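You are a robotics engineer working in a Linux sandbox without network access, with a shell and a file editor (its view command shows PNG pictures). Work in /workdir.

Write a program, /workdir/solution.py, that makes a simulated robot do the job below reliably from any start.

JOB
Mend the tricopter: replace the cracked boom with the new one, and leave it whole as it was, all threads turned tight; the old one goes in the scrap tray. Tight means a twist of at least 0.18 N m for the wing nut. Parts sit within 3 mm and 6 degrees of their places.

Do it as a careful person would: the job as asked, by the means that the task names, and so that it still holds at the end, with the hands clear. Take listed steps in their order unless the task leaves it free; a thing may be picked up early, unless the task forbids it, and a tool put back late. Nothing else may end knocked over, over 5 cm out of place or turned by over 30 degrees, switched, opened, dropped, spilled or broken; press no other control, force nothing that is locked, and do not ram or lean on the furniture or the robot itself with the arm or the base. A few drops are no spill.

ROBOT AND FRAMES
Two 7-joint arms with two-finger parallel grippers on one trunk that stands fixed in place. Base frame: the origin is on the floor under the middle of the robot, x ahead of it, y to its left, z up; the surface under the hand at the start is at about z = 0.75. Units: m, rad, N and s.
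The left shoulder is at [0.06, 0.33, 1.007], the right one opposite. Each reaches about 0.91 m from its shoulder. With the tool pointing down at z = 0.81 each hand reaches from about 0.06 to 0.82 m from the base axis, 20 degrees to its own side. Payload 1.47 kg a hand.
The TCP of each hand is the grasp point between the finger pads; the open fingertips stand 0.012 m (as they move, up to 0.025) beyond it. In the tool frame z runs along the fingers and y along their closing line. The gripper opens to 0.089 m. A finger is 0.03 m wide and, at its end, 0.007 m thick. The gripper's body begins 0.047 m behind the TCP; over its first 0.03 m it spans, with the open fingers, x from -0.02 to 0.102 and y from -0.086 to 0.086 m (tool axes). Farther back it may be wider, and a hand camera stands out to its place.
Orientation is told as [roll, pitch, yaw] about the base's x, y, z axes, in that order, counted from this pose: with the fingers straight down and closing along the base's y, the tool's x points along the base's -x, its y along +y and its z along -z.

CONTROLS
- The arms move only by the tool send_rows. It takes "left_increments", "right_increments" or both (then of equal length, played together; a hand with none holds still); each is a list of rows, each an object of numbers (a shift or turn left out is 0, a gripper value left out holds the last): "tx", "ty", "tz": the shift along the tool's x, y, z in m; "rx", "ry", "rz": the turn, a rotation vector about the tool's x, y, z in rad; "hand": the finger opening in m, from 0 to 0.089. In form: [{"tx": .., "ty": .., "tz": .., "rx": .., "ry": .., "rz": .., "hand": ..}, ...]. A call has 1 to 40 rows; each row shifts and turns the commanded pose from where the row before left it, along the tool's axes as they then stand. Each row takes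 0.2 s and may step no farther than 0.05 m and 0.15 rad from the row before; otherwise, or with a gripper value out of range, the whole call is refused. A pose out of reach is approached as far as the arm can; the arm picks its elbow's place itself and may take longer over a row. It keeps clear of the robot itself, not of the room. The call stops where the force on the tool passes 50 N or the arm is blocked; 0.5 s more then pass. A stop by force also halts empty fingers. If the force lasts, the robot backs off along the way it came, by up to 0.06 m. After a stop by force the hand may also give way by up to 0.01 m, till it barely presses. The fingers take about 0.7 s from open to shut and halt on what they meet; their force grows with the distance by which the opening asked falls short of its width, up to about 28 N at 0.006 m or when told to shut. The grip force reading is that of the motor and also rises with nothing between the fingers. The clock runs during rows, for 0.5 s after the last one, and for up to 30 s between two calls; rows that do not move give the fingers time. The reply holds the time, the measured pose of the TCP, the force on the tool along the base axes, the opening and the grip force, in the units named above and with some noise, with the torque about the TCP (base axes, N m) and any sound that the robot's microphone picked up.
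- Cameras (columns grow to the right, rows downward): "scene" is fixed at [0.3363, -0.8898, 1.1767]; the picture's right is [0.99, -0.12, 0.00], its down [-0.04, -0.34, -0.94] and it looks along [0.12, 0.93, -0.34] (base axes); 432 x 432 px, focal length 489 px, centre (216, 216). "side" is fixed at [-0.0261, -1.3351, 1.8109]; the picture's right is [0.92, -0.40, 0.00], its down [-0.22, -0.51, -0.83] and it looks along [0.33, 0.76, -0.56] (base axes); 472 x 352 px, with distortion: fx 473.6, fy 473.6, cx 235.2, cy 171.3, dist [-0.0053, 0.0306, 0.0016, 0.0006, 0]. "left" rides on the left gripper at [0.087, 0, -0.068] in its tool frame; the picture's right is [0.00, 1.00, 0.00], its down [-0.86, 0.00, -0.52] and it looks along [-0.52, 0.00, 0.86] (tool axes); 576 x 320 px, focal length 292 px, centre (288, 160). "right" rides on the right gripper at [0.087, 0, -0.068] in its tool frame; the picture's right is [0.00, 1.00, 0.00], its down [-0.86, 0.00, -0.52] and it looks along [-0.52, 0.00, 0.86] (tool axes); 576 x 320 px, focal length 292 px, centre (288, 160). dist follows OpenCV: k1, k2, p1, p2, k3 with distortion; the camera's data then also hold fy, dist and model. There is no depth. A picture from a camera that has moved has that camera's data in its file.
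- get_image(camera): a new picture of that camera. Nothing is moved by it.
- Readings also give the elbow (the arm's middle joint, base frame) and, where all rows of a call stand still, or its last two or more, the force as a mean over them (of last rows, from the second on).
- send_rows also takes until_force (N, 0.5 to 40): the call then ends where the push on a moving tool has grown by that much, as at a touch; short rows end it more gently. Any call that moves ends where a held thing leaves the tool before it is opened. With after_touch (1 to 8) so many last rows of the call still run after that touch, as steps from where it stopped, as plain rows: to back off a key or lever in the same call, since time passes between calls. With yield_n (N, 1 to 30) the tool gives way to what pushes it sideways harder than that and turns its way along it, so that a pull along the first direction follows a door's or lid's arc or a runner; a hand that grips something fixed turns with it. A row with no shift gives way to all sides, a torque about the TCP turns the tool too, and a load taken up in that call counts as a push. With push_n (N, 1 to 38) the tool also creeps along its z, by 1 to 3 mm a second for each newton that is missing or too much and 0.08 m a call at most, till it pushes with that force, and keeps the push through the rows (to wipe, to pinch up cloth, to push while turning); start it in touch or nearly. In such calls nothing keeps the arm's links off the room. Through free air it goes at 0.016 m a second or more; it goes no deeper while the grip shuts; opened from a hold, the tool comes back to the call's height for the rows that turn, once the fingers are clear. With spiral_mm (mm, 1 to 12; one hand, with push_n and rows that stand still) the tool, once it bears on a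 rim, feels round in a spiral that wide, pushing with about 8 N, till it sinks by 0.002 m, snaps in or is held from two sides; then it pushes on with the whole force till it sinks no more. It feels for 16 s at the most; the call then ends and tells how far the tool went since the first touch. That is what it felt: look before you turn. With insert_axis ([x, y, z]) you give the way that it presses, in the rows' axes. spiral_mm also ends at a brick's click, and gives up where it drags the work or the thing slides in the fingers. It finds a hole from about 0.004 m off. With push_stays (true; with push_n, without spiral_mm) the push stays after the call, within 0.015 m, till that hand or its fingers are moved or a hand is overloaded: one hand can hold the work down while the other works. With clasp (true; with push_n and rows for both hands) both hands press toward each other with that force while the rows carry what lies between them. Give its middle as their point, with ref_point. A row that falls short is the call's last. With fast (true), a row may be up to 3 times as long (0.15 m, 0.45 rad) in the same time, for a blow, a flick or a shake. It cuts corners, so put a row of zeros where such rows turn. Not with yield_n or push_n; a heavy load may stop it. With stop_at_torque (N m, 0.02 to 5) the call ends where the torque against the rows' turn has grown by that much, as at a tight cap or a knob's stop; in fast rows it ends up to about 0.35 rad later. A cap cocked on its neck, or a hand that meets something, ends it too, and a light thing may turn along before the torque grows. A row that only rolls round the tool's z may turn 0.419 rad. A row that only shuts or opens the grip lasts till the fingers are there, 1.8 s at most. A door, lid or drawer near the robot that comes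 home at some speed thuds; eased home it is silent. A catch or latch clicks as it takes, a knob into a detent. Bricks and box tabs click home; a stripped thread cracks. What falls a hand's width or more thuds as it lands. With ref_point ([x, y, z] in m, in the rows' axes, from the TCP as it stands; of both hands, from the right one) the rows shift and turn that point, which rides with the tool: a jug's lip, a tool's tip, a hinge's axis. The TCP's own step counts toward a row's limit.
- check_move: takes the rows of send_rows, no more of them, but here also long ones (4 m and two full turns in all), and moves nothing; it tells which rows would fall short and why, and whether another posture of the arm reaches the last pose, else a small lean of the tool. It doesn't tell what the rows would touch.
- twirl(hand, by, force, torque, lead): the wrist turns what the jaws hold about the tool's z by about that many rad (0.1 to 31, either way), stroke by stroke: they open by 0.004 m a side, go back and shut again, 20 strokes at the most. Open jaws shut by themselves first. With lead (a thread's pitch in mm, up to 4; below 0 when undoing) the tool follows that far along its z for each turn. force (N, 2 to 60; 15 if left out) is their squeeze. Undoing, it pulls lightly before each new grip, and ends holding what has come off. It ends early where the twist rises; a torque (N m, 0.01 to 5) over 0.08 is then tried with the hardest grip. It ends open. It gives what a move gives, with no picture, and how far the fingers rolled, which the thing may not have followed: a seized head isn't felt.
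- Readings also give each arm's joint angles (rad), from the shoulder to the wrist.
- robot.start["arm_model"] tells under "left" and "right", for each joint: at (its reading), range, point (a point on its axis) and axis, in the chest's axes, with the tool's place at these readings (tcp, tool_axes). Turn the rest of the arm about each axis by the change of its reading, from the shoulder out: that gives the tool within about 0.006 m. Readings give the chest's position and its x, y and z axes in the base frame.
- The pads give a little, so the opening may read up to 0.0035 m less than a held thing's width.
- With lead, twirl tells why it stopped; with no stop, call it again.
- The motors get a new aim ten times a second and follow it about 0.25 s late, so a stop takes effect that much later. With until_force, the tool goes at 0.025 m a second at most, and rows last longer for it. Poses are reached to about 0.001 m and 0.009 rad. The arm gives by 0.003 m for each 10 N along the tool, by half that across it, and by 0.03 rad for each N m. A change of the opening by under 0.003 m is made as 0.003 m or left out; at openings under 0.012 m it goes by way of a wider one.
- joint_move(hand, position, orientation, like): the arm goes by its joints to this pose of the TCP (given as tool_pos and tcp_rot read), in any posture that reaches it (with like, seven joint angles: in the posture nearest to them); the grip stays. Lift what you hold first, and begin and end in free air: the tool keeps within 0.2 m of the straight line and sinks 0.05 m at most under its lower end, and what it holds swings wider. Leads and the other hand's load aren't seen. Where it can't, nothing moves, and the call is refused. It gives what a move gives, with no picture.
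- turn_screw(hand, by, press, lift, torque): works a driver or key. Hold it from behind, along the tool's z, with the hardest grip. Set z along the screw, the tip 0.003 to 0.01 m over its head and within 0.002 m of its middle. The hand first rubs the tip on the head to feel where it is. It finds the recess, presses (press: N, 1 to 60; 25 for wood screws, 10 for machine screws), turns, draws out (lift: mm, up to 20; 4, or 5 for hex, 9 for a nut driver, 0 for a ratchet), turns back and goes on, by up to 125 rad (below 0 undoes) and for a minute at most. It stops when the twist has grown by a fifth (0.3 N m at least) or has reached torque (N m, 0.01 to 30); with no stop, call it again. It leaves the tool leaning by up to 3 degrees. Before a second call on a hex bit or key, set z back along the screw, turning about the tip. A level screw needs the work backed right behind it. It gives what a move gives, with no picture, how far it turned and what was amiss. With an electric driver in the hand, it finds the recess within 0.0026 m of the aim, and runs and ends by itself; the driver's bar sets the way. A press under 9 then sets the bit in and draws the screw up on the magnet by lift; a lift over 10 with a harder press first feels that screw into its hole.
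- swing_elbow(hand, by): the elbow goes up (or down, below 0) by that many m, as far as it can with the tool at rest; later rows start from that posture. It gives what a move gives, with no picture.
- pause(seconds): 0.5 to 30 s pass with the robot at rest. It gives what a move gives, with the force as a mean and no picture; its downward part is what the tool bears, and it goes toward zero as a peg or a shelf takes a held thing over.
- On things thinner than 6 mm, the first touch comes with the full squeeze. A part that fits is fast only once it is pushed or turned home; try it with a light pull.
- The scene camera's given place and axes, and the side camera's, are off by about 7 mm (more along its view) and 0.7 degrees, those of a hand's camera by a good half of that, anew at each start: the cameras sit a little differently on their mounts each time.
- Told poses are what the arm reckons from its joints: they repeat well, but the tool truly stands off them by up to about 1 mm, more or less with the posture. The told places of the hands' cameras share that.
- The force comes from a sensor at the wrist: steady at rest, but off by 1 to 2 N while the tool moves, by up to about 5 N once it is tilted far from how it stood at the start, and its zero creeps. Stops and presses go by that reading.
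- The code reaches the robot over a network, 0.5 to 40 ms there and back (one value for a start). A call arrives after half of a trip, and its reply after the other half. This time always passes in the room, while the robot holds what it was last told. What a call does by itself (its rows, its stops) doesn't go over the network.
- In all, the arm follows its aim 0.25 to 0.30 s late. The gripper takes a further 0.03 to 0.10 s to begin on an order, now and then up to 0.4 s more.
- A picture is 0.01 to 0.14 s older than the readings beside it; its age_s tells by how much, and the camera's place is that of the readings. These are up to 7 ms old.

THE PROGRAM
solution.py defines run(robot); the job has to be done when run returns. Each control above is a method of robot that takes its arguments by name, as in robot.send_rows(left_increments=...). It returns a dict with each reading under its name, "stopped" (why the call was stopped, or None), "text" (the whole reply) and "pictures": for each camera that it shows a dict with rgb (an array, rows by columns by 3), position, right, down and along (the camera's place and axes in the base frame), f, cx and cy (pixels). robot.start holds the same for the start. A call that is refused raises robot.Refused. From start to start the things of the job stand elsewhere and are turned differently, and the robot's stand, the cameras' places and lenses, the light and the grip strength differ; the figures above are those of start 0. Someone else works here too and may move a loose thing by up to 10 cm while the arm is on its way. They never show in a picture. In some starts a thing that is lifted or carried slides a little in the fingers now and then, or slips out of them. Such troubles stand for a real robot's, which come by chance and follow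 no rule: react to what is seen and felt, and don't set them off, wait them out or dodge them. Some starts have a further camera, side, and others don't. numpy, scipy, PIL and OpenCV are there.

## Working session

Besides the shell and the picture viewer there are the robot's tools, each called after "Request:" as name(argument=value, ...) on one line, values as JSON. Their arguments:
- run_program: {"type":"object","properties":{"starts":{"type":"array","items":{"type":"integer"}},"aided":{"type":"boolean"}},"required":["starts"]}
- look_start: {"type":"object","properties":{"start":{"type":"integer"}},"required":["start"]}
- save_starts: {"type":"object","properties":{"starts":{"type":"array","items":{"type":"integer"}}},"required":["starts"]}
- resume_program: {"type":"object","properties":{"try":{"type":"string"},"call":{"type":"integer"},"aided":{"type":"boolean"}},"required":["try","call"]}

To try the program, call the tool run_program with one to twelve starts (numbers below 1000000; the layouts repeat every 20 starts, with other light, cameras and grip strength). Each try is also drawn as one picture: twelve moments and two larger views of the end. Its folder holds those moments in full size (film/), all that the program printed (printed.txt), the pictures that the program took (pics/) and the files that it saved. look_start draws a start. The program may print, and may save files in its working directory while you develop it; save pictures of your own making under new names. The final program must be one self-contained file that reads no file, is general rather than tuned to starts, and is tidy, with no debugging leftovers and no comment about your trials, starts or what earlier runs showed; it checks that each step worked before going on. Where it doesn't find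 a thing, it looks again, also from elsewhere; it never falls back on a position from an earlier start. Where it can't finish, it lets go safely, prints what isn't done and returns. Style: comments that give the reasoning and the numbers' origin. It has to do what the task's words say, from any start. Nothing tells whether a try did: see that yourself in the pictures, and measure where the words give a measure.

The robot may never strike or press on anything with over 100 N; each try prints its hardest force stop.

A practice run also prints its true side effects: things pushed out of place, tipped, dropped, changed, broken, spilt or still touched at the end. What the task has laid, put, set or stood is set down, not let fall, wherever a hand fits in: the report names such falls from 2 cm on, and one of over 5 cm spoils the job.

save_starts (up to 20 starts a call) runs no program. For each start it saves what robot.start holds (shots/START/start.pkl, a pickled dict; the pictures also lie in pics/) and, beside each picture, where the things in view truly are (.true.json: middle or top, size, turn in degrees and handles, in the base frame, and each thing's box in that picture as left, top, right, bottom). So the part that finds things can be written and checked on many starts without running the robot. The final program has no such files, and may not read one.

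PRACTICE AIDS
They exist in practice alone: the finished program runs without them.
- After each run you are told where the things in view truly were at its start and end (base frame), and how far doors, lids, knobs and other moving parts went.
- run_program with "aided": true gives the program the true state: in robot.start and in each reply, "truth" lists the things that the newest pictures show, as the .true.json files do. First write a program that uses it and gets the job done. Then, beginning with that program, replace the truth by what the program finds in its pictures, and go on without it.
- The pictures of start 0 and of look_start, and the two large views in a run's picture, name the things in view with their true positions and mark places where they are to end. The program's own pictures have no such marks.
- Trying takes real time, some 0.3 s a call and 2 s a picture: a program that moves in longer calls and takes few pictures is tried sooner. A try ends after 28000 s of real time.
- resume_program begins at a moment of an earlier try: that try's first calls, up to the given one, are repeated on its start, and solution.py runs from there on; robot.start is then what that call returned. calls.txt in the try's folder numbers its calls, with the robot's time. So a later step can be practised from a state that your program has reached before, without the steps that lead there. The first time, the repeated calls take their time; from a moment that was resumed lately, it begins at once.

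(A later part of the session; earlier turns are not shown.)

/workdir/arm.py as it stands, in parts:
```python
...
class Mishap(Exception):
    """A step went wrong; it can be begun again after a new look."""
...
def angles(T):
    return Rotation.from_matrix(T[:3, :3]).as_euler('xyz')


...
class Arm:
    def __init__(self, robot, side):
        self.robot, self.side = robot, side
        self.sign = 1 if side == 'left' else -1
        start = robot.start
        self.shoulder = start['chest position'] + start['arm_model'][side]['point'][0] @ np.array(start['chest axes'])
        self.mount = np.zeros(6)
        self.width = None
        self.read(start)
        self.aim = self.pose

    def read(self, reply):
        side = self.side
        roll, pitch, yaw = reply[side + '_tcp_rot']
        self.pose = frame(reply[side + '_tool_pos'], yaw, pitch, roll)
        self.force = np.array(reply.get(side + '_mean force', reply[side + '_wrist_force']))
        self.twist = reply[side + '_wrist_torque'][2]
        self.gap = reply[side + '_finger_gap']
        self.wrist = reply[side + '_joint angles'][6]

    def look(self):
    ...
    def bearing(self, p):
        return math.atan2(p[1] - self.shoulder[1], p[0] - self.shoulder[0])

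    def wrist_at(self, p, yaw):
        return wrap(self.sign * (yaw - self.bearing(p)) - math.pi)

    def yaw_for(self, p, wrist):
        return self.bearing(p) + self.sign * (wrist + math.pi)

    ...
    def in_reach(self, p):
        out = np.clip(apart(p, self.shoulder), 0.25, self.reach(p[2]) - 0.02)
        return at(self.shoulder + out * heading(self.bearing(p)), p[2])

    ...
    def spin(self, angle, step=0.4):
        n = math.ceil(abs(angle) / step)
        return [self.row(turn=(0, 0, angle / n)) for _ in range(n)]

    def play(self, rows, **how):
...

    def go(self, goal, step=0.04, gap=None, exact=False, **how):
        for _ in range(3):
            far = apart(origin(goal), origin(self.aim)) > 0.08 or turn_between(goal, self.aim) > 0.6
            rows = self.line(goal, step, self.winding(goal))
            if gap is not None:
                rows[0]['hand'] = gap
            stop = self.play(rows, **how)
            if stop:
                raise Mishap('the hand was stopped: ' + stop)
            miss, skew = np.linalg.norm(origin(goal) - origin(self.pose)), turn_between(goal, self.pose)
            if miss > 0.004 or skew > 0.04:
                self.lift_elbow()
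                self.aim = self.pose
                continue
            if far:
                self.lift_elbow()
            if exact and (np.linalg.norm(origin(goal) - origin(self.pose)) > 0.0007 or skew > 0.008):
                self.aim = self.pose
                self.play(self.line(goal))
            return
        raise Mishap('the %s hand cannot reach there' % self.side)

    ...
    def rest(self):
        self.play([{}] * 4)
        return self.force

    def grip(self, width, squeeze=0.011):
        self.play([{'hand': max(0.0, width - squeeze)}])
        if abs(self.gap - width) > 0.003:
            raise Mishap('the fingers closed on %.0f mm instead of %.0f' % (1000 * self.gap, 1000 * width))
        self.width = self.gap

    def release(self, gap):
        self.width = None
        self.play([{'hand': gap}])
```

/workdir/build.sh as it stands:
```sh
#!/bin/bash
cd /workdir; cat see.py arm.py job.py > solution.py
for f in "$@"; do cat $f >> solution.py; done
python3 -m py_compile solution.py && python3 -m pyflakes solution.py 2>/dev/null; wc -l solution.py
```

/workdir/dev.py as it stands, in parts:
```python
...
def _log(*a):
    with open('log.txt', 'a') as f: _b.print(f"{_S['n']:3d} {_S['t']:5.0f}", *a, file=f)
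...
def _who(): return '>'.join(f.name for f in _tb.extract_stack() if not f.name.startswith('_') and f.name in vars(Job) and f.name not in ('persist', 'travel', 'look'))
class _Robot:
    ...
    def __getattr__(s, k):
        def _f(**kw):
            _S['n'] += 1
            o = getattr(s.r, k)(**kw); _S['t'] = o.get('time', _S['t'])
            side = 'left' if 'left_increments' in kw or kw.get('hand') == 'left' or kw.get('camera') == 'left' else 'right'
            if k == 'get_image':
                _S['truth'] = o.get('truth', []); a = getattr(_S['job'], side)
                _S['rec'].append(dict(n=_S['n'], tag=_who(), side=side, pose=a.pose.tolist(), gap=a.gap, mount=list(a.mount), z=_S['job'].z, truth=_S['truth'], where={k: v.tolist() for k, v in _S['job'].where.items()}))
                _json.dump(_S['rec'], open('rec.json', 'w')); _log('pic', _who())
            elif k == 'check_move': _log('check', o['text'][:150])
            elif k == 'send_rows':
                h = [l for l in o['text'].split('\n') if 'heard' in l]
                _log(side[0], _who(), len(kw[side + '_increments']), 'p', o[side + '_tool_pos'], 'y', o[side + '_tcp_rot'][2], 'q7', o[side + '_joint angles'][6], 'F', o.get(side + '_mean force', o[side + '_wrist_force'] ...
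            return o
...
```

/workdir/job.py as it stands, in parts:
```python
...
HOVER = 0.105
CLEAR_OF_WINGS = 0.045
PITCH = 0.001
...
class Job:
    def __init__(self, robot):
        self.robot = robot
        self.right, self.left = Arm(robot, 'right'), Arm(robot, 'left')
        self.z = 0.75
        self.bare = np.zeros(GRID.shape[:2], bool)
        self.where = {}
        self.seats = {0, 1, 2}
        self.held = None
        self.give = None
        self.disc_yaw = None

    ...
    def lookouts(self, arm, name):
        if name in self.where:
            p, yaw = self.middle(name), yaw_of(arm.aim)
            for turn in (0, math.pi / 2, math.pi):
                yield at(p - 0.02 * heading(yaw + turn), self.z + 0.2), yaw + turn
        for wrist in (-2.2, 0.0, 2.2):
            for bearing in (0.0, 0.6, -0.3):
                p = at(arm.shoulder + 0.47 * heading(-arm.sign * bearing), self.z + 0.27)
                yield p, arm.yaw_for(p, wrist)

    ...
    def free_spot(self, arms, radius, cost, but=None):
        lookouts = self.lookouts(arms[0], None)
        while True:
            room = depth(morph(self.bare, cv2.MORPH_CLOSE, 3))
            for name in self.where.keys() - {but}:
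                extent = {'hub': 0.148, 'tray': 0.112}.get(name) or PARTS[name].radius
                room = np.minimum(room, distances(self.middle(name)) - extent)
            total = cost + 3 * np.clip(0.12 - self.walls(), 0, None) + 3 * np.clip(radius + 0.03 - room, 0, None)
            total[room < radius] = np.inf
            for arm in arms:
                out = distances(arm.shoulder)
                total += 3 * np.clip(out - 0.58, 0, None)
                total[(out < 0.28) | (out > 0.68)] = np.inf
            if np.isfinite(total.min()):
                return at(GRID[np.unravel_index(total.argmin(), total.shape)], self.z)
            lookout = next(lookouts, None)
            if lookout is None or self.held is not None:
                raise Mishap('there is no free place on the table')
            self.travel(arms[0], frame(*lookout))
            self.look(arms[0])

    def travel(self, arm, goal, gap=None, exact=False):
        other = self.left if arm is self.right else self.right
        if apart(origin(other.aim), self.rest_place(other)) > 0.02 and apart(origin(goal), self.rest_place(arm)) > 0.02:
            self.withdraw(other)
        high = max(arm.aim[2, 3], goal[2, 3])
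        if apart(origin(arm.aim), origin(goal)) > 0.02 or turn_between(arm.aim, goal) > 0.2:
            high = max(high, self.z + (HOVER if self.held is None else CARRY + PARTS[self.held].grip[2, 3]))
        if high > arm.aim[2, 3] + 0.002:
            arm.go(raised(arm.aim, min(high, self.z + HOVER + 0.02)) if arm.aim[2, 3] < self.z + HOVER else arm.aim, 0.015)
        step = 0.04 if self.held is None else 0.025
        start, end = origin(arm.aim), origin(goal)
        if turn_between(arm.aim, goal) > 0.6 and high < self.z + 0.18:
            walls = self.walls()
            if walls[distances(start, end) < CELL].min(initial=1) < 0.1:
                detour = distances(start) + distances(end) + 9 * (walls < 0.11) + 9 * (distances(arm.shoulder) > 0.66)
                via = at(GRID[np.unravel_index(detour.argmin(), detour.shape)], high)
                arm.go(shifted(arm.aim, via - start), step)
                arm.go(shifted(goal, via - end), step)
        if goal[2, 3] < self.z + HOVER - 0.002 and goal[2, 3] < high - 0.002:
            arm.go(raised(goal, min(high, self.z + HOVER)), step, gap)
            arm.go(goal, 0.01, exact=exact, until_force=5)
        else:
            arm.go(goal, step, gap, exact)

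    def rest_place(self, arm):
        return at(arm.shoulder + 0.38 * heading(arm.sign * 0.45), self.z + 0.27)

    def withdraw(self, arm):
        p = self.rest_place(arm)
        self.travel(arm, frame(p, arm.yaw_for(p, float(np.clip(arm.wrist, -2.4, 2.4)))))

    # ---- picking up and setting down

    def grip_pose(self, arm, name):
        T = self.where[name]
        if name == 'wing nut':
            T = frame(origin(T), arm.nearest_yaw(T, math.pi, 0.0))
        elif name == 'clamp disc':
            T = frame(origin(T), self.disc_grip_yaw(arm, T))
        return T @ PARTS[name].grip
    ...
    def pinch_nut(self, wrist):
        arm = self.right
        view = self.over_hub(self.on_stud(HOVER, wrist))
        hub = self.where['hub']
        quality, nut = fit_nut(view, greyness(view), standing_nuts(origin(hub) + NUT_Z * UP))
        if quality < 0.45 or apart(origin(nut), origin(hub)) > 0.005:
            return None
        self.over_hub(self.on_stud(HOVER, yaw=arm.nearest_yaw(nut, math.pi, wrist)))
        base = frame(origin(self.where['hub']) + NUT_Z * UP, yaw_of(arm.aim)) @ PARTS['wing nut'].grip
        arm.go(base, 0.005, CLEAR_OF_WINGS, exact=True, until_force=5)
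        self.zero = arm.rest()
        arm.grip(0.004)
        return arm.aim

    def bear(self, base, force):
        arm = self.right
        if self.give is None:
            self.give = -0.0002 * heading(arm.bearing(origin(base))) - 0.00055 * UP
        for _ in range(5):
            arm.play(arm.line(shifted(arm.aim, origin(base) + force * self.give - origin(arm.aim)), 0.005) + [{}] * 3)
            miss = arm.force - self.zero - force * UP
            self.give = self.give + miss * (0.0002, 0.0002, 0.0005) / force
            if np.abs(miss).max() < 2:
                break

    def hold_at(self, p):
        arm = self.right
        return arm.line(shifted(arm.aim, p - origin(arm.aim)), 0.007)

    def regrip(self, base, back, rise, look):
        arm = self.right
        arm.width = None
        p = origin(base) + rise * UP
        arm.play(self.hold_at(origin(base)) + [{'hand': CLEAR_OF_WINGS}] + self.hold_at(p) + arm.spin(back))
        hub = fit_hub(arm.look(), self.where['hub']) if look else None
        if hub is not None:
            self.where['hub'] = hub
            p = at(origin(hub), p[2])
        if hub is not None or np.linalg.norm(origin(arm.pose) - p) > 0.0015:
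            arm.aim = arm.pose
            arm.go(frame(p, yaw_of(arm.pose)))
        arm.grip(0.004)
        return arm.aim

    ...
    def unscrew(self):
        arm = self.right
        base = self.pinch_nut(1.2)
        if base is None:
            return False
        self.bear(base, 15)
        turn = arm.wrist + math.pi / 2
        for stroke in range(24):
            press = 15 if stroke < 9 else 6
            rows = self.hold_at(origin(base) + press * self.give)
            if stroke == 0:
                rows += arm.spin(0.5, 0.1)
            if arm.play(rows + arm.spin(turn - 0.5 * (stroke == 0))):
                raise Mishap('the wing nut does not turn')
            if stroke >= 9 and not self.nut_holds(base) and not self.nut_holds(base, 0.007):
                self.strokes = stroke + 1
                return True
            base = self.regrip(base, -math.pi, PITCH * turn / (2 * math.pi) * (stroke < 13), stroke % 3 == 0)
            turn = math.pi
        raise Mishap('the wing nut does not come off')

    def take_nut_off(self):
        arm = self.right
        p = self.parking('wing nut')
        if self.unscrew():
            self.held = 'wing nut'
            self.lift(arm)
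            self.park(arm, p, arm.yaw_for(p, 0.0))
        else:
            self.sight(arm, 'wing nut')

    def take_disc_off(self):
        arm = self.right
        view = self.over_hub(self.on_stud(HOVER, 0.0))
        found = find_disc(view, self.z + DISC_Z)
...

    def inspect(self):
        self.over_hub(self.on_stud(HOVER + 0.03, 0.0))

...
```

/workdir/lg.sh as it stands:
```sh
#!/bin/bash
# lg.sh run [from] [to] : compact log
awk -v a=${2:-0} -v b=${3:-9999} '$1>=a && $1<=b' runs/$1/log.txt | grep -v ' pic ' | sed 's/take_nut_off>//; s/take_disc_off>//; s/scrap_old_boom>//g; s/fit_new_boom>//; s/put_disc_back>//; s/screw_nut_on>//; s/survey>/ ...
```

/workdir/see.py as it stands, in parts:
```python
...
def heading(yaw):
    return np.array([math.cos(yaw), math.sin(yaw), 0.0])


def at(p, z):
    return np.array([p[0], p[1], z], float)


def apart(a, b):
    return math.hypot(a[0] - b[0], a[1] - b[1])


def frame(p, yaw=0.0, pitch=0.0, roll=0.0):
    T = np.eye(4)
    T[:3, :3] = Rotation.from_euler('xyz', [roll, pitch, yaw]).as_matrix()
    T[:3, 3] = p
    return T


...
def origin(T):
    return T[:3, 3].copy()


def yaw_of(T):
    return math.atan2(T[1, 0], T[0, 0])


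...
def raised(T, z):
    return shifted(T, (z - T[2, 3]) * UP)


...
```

```bash
cd /workdir && head -10 runs/020_start17/printed.txt
```

```text
start p [0.4482, 0.1202, 1.0101] y 0.004 E [0.078, 0.3282, 1.304] q [0.71, -0.12, -0.2, 2.05, -0.03, 1.21, -2.62] 
still p [0.4482, 0.1201, 1.0101] y 0.004 E [0.078, 0.3282, 1.304] q [0.71, -0.12, -0.2, 2.05, -0.03, 1.21, -2.62] 
1cm p [0.448, 0.1298, 1.0098] y 0.002 E [0.0751, 0.3321, 1.304] q [0.7, -0.14, -0.21, 2.07, -0.03, 1.21, -2.64] 
1cm slow p [0.4478, 0.1406, 1.01] y 0.004 E [0.071, 0.3361, 1.304] q [0.69, -0.16, -0.22, 2.08, -0.04, 1.21, -2.65] 
4cm p [0.4476, 0.18, 1.0098] y 0.004 E [0.0579, 0.3479, 1.3041] q [0.65, -0.22, -0.26, 2.14, -0.06, 1.21, -2.72] 
4cm p [0.4478, 0.2203, 1.0098] y 0.004 E [0.046, 0.3591, 1.3029] q [0.61, -0.26, -0.3, 2.18, -0.08, 1.21, -2.79] 
8cm p [0.448, 0.2998, 1.0099] y 0.002 E [0.029, 0.3719, 1.3001] q [0.54, -0.33, -0.4, 2.22, -0.13, 1.22, -2.94] 
lift p [0.4479, 0.3001, 1.0098] y 0.004 E [0.029, 0.3719, 1.3001] q [0.54, -0.33, -0.4, 2.22, -0.13, 1.23, -2.94] 
back p [0.3394, 0.2805, 1.0191] y 0.004 E [-0.0659, 0.417, 1.2621] q [0.52, -0.71, -0.26, 2.48, -0.17, 1.36, -2.78] 
lift p [0.3397, 0.2804, 1.0201] y 0.004 E [-0.0799, 0.3631, 1.2682] q [0.22, -0.68, -0.03, 2.48, -0.02, 1.35, -2.94] 
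```

```bash
cd /workdir && cat > ed.py <<'E'
class Ed:
    def __init__(s,f): s.f=f; s.s=open(f).read()
    def rep(s,a,b,n=1):
        assert s.s.count(a)>=1,a
        s.s=s.s.replace(a,b) if n==0 else s.s.replace(a,b,n)
    def cut(s,a,b,new):
        i=s.s.index(a); j=s.s.index(b,i); s.s=s.s[:i]+new+s.s[j:]
    def save(s): open(s.f,'w').write(s.s)
E
python3 - <<'E'
from ed import Ed
e=Ed('arm.py')
e.rep("        self.wrist = reply[side + '_joint angles'][6]\n","        self.joints = reply[side + '_joint angles']\n        self.wrist = self.joints[6]\n")
e.rep('''    def go(self''','''    def swing(self, goal):
        p, (roll, pitch, yaw) = origin(goal), angles(goal)
        like = [-self.sign * self.bearing(p), self.joints[1], 0, self.joints[3], 0, self.joints[5], self.wrist_at(p, yaw)]
        reply = self.robot.joint_move(hand=self.side, position=p.tolist(), orientation=[roll, pitch, yaw], like=like)
        self.read(reply)
        self.aim = self.pose
        if reply['stopped']:
            raise Mishap('the arm was stopped: ' + reply['stopped'])

    def go(self''')
e.rep("        self.width = None\n        self.read(start)","        self.width = None\n        self.resting = False\n        self.read(start)")
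e.save()
e=Ed('job.py')
e.rep('''        if apart(origin(other.aim), self.rest_place(other)) > 0.02 and apart(origin(goal), self.rest_place(arm)) > 0.02:
            self.withdraw(other)
''','''        self.withdraw(other)
        if arm.resting:
            p = arm.in_reach(at(origin(goal), max(goal[2, 3], self.z + HOVER + 0.06)))
            arm.resting = False
            arm.swing(frame(p, arm.yaw_for(p, np.clip(arm.wrist_at(p, yaw_of(goal)), -2.8, 2.8))))
''')
e.cut('    def rest_place(','    # ---- picking','''    def withdraw(self, arm):
        if not arm.resting:
            if arm.aim[2, 3] < self.z + HOVER + 0.02:
                arm.go(raised(arm.aim, self.z + HOVER + 0.02), 0.02)
            p = at(arm.shoulder + 0.32 * heading(0.2 * arm.sign - 0.3), self.z + 0.3)
            arm.swing(frame(p, arm.yaw_for(p, np.clip(arm.wrist, -2.7, 2.7))))
            arm.resting = True

''')
e.rep("for bearing in (0.0, 0.6, -0.3):\n                p = at(arm.shoulder + 0.47 * heading(-arm.sign * bearing), self.z + 0.27)","for bearing in ((0.1, 0.65, -0.3) if arm is self.right else (-0.2, -0.7)):\n                p = at(arm.shoulder + 0.48 * heading(bearing), self.z + 0.25)")
e.rep("total[(out < 0.28) | (out > 0.68)]","total[(out < (0.3 if arm is self.right else 0.38)) | (out > 0.68)]")
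e.rep('''        self.zero = arm.rest()
        arm.grip(0.004)''','''        self.zero, self.slack = arm.rest(), arm.twist
        arm.grip(0.004)''')
e.rep('''            self.give = self.give + miss * (0.0002, 0.0002, 0.0005) / force
''','''            self.give = np.clip(self.give + miss * (0.0002, 0.0002, 0.0004) / force, (-0.0004, -0.0004, -0.0008), 0.0004)
''')
e.rep('''            arm.go(frame(p, yaw_of(arm.pose)))
        arm.grip''','''            arm.go(frame(p, yaw_of(arm.pose)))
        self.slack = arm.twist
        arm.grip''')
e.cut("        for stroke in range(24):\n            near","    def inspect(",'''        for stroke in range(24):
            if stroke < self.strokes - 4:
                if arm.play(self.hold_at(origin(base) + 12 * self.give) + arm.spin(arm.wrist - math.pi / 2), stop_at_torque=0.22):
                    self.strokes = 0
                    continue
            elif self.tighten(base):
                return
            rise = -PITCH / 2 if base[2, 3] > lowest + 0.0003 else 0
            base = self.regrip(base, math.pi, rise, stroke % 3 == 2)
        raise Mishap('the wing nut does not come tight')

    def tighten(self, base):
        arm = self.right
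        self.bear(base, 20)
        for _ in range(40):
            twist = arm.twist - self.slack
            if twist > 0.29:
                arm.play(arm.spin(0.06) + self.hold_at(origin(base)))
                arm.release(CLEAR_OF_WINGS)
                return True
            if arm.wrist > (1.5 if twist < 0.07 else 2.7):
                return False
            if arm.play(arm.spin(-np.clip((0.31 - twist) / 1.1, 0.05, 0.27), 0.14)):
                raise Mishap('the wing nut is jammed')
        return False

''')
e.rep("        self.give = None\n","        self.give = self.zero = self.slack = None\n        self.strokes = 0\n")
e.save()
e=Ed('dev.py')
e.rep("elif k == 'send_rows':","elif k == 'joint_move': _log(side[0], 'joint', _who(), o[side + '_tool_pos'], 'E', o[side + '_elbow'], np.round(o[side + '_joint angles'], 2), o['stopped'] or '')\n            elif k == 'send_rows':")
e.rep("o[side + '_finger_gap'], (","o[side + '_finger_gap'], *(['Ey', o['left_elbow'][1]] if side == 'left' else []), (")
e.save()
E
./build.sh dev.py
```

```text
1488 solution.py
```

Request:
run_program(starts=[2,10], aided=true)

```text
start 2: the program ran to its end; ended at 459 s after 303 calls; force stops 0; side effects: none; picture: runs/021_start2/film.png
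truly, at the start (base frame, m): tricopter hub middle [0.476, -0.065, 0.769], turned -107.0 degrees; boom middle [0.585, -0.264, 0.774], turned 135.0 degrees; boom middle [0.58, -0.097, 0.774], turned -17.0 degrees; boom middle [0.486, 0.004, 0.774], turned 103.0 degrees; clamp disc middle [0.504, -0.074, 0.774], turned -107.0 degrees; wing nut middle [0.504, -0.074, 0.791], turned -107.0 degrees; cracked boom middle [0.446, -0.128, 0.774], turned -137.0 degrees; tri scrap top [0.609, 0.187, 0.754], turned -100.0 degrees; scrap tray middle [0.609, 0.187, 0.765], turned -100.0 degrees
truly, at the end (base frame, m): tricopter hub middle [0.474, -0.067, 0.769], turned -106.0 degrees; boom middle [0.445, -0.13, 0.774], turned -136.0 degrees; boom middle [0.579, -0.097, 0.774], turned -16.0 degrees; boom middle [0.485, 0.003, 0.774], turned 102.0 degrees; clamp disc middle [0.502, -0.075, 0.774], turned -106.0 degrees; wing nut middle [0.502, -0.075, 0.791], turned -86.0 degrees; cracked boom middle [0.607, 0.178, 0.778], turned 80.0 degrees; tri scrap top [0.609, 0.187, 0.754], turned -100.0 degrees; scrap tray middle [0.609, 0.187, 0.765], turned -100.0 degrees
The tricopter is mended.

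start 10: the program ran to its end; ended at 431 s after 287 calls; force stops 0; side effects: none; picture: runs/021_start10/film.png
truly, at the start (base frame, m): tricopter hub middle [0.617, -0.194, 0.769], turned -119.0 degrees; boom middle [0.597, -0.444, 0.774], turned 134.0 degrees; boom middle [0.713, -0.246, 0.774], turned -29.0 degrees; boom middle [0.641, -0.129, 0.774], turned 91.0 degrees; clamp disc middle [0.643, -0.208, 0.774], turned -119.0 degrees; wing nut middle [0.643, -0.208, 0.791], turned -119.0 degrees; cracked boom middle [0.575, -0.249, 0.774], turned -149.0 degrees; tri scrap top [0.632, 0.067, 0.754], turned -54.0 degrees; scrap tray middle [0.632, 0.067, 0.765], turned -54.0 degrees
truly, at the end (base frame, m): tricopter hub middle [0.617, -0.193, 0.769], turned -118.0 degrees; boom middle [0.576, -0.249, 0.774], turned -146.0 degrees; boom middle [0.713, -0.243, 0.774], turned -27.0 degrees; boom middle [0.64, -0.127, 0.774], turned 91.0 degrees; clamp disc middle [0.643, -0.206, 0.774], turned -118.0 degrees; wing nut middle [0.643, -0.206, 0.791], turned -113.0 degrees; cracked boom middle [0.632, 0.066, 0.778], turned 126.0 degrees; tri scrap top [0.632, 0.067, 0.754], turned -54.0 degrees
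The tricopter is mended.
```

```bash
cd /workdir && for r in 021_start2 021_start10; do echo == $r; W=175 ./lg.sh $r | grep -E 'joint|rivet|mount|PRINT|check|inside' ; W=120 ./lg.sh $r | grep -E 'tighten|inspect|hub \[' | tail -14; grep -o 'Ey [0-9.]*' runs/$r/log.txt | sort | tail -1; done
```

```text
== 021_start2
 1 2 l joint feel_table>withdraw [0.3792,0.2984,1.0497] E [-0.041,0.3721,1.2841] [ 0.31 -0.55 -0.17 2.3 -0.09 1.39 -2.33] 
 25 32 mount [-0.0023 -0.001 0.0082 -0.0033 -0.0013 0.0002]
 26 34 r joint calibrate>withdraw [0.3406,-0.4835,1.0501] E [-0.0341,-0.2778,1.285] [-0.5 -0.55 0. 2.3 0. 1.38 2.09] 
 27 37 l joint calibrate [0.5044,-0.0732,0.9146] E [0.1978,0.212,1.243] [ 0.69 0.48 0.06 1.55 -0.03 1.11 -2.18] 
 43 54 mount [ 0.0029 -0.0027 -0.004 0.0053 0.0007 -0.0013]
 44 56 l joint unscrew>pinch_nut>over_hub>withdraw [0.3784,0.2987,1.0494] E [-0.0461,0.3389,1.285] [ 0.09 -0.54 0.01 2.3 0.01 1.38 2.04] 
 45 58 r joint unscrew>pinch_nut>over_hub [0.503,-0.0724,0.9142] E [0.1549,-0.2759,1.2841] [ 0.51 0.2 0.02 1.95 -0. 1. 1.2 ] 
121 192 inside clamp disc [ -0.1043 0. -25.0586] 2.6361335805934334
130 207 r joint fetch>withdraw [0.3411,-0.4833,1.0504] E [-0.0361,-0.28,1.284] [-0.49 -0.55 -0.01 2.31 -0. 1.38 0.03] 
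131 210 l joint fetch [0.4509,-0.1241,0.9153] E [0.1781,0.1931,1.2429] [0.86 0.48 0. 1.55 0. 1.12 1.61] 
139 218 inside old boom [-50.6102 0. -29.3611] 1.0668549377257364e-16
150 236 l joint fetch>withdraw [0.3782,0.2981,1.0506] E [-0.047,0.3422,1.284] [ 0.11 -0.55 -0.01 2.31 -0. 1.38 -1.34] 
151 238 r joint fetch [0.5912,-0.2686,0.9146] E [0.1861,-0.3168,1.276] [ 0.1 0.26 0.02 1.86 -0. 1.01 0.9 ] 
159 246 inside new boom [-51.3038 0. -29.4611] 1.0625181290357943e-16
169 263 r rivet_misses>over_hub 6 p [0.4497,-0.1242,0.855] y -2.402 q7 -0.23 F [0.2,0.1,-0.3] T 0.0 g 0.0359 
170 265 r rivet_misses>over_hub 7 p [0.5027,-0.076,0.855] y -1.503 q7 -1.009 F [0.2,0.2,-0.2] T 0.0 g 0.0359 
173 269 r rivet_misses>over_hub 13 p [0.5032,-0.0764,0.8542] y 2.976 q7 0.728 F [0.3,0.2,0.0] T 0.0 g 0.0359 
175 270 rivet miss [[-0.1,-0.5,-0.8],[-0.3,-0.6,-1.0],[-0.1,-0.8,-0.8]]
183 278 inside clamp disc [ 0.4276 0. -25.5578] -1.566745030390331
202 304 inside wing nut [ 0.5495 0. -37.0576] 5.204170427930421e-18
302 457 PRINT The tricopter is mended.
303 459 r joint withdraw [0.34,-0.4838,1.0499] E [-0.0351,-0.2791,1.2841] [-0.49 -0.55 -0.01 2.31 -0. 1.38 -0.03] 
288 440 r tighten 2 p [0.5008,-0.0758,0.8166] y 2.639 q7 0.976 F [0.3,-0.1,17.8] T 0.04 g 0.004 
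289 441 r tighten 2 p [0.5009,-0.0759,0.8165] y 2.393 q7 1.203 F [0.5,0.2,17.9] T 0.04 g 0.004 
290 442 r tighten 2 p [0.5009,-0.0759,0.8163] y 2.147 q7 1.431 F [0.7,0.3,18.0] T 0.09 g 0.004 
291 443 r tighten 2 p [0.501,-0.0758,0.8163] y 1.953 q7 1.599 F [1.6,0.4,16.6] T 0.2 g 0.004 
292 444 r tighten 1 p [0.501,-0.0758,0.8163] y 1.855 q7 1.695 F [1.2,0.6,16.5] T 0.2 g 0.004 
293 445 r tighten 1 p [0.5009,-0.0758,0.8162] y 1.751 q7 1.789 F [1.5,0.3,16.8] T 0.24 g 0.0044 
294 446 r tighten 1 p [0.501,-0.0758,0.8162] y 1.695 q7 1.841 F [1.4,0.1,16.8] T 0.25 g 0.0044 
295 446 r tighten 1 p [0.5011,-0.0758,0.8162] y 1.635 q7 1.895 F [1.1,0.5,16.7] T 0.27 g 0.0044 
296 447 r tighten 1 p [0.5011,-0.0758,0.8161] y 1.588 q7 1.939 F [1.2,0.4,16.5] T 0.3 g 0.0044 
297 449 r tighten 4 p [0.5015,-0.0754,0.8169] y 1.637 q7 1.895 F [-0.1,0.2,-0.4] T 0.0 g 0.004 
298 451 r tighten 1 p [0.5015,-0.0754,0.8176] y 1.637 q7 1.897 F [-0.04,0.25,-0.69] T -0.02 g 0.0447 
299 453 r inspect>over_hub 4 p [0.5014,-0.0756,0.876] y 1.637 q7 1.939 F [-0.1,0.2,-0.1] T -0.03 g 0.0447 
300 456 r inspect>over_hub 15 p [0.5015,-0.0759,0.8849] y -2.614 q7 -0.033 F [0.1,0.3,-0.4] T -0.03 g 0.0447 
302 457 hub [ 0.502 -0.0757 0.7498] -136.9 err [-0.6 -0.5] -0.9 tilt 0 z [0.75,0.788]
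Ey 0.3152
== 021_start10
 1 2 l joint feel_table>withdraw [0.379,0.2971,1.0508] E [-0.0409,0.3719,1.2841] [ 0.31 -0.55 -0.16 2.3 -0.08 1.39 -2.52] 
 25 37 mount [-0.0021 0.0011 -0.0005 -0.0024 0.0011 0.0005]
102 170 inside clamp disc [ 0.3406 0. -25.1586] -1.57495176677897
117 191 inside old boom [-51.4994 0. -28.9018] -3.859759734048396e-17
134 215 inside new boom [-50.9411 0. -29.459 ] -8.218252467440124e-17
144 231 r rivet_misses>over_hub 6 p [0.5825,-0.245,0.8549] y -2.564 q7 -0.349 F [-0.4,0.1,0.2] T 0.0 g 0.036 
145 233 r rivet_misses>over_hub 7 p [0.6423,-0.2059,0.8549] y -1.661 q7 -1.133 F [-0.2,0.1,0.1] T 0.0 g 0.036 
148 238 r rivet_misses>over_hub 13 p [0.643,-0.2055,0.8544] y 2.824 q7 0.534 F [-0.4,0.7,0.1] T 0.01 g 0.036 
150 238 rivet miss [[-0.6,0.1,-0.5],[-0.4,-0.2,-0.9],[-0.6,-0.8,-0.7]]
166 254 inside clamp disc [ 0.055 0. -24.8596] -1.697337325399764
186 282 inside wing nut [ 0.428 0. -36.0578] 3.209238430557093e-17
286 429 PRINT The tricopter is mended.
287 431 r joint withdraw [0.3404,-0.4836,1.0499] E [-0.0351,-0.2779,1.2842] [-0.5 -0.55 -0. 2.31 0. 1.38 -0.08] 
272 412 r tighten 2 p [0.6425,-0.2064,0.8152] y 2.241 q7 0.956 F [-0.1,1.1,16.8] T 0.05 g 0.004 
273 413 r tighten 2 p [0.6425,-0.2064,0.8151] y 1.984 q7 1.19 F [-0.4,0.4,17.9] T 0.08 g 0.004 
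274 414 r tighten 2 p [0.6425,-0.2063,0.8151] y 1.763 q7 1.393 F [-0.1,0.6,17.6] T 0.12 g 0.004 
275 415 r tighten 2 p [0.6425,-0.2063,0.8151] y 1.573 q7 1.567 F [-0.2,0.6,17.5] T 0.21 g 0.004 
276 416 r tighten 1 p [0.6426,-0.2064,0.8151] y 1.463 q7 1.665 F [-0.1,0.3,17.3] T 0.2 g 0.004 
277 417 r tighten 1 p [0.6426,-0.2064,0.8151] y 1.347 q7 1.772 F [-0.7,0.3,17.9] T 0.21 g 0.004 
278 417 r tighten 1 p [0.6425,-0.2064,0.8151] y 1.241 q7 1.866 F [-0.6,0.8,18.1] T 0.26 g 0.004 
279 418 r tighten 1 p [0.6425,-0.2065,0.8151] y 1.176 q7 1.922 F [0.4,0.7,17.3] T 0.3 g 0.004 
280 419 r tighten 1 p [0.6426,-0.2065,0.8151] y 1.129 q7 1.965 F [-0.2,0.2,18.0] T 0.36 g 0.0043 
281 421 r tighten 4 p [0.6424,-0.2064,0.8157] y 1.178 q7 1.927 F [-0.2,0.6,0.0] T 0.02 g 0.004 
282 423 r tighten 1 p [0.6428,-0.2063,0.8159] y 1.178 q7 1.927 F [-0.14,0.37,-0.17] T 0.02 g 0.0446 
283 424 r inspect>over_hub 4 p [0.6433,-0.2058,0.8744] y 1.178 q7 1.962 F [-0.1,0.2,-0.2] T 0.02 g 0.0446 
284 428 r inspect>over_hub 16 p [0.6438,-0.206,0.8845] y -2.927 q7 -0.075 F [-0.2,0.3,0.1] T 0.01 g 0.0446 
286 429 hub [ 0.6422 -0.206 0.7496] -147.3 err [-1. 0.9] 0.7 tilt 0 z [0.75,0.788]
```

View /workdir/runs/021_start2/film.png

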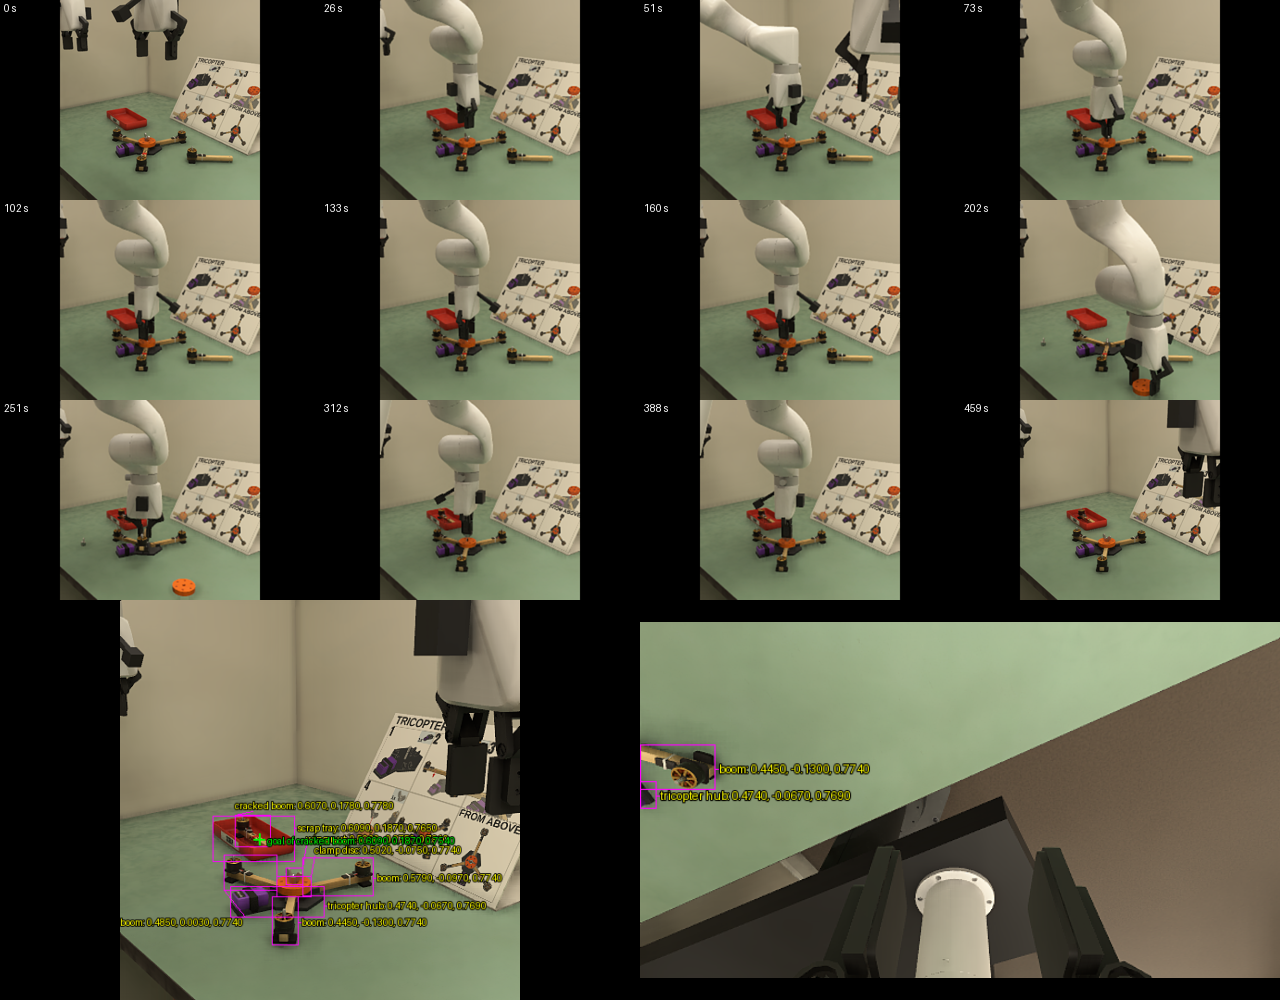

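```bash
cd /workdir && python3 - <<'E'
from ed import Ed
e=Ed('arm.py')
e.rep("like = [-self.sign * self.bearing(p), self","like = [-self.sign * self.bearing(p) - 0.15, self")
e.save()
E
./build.sh dev.py
```

```text
1488 solution.py
```

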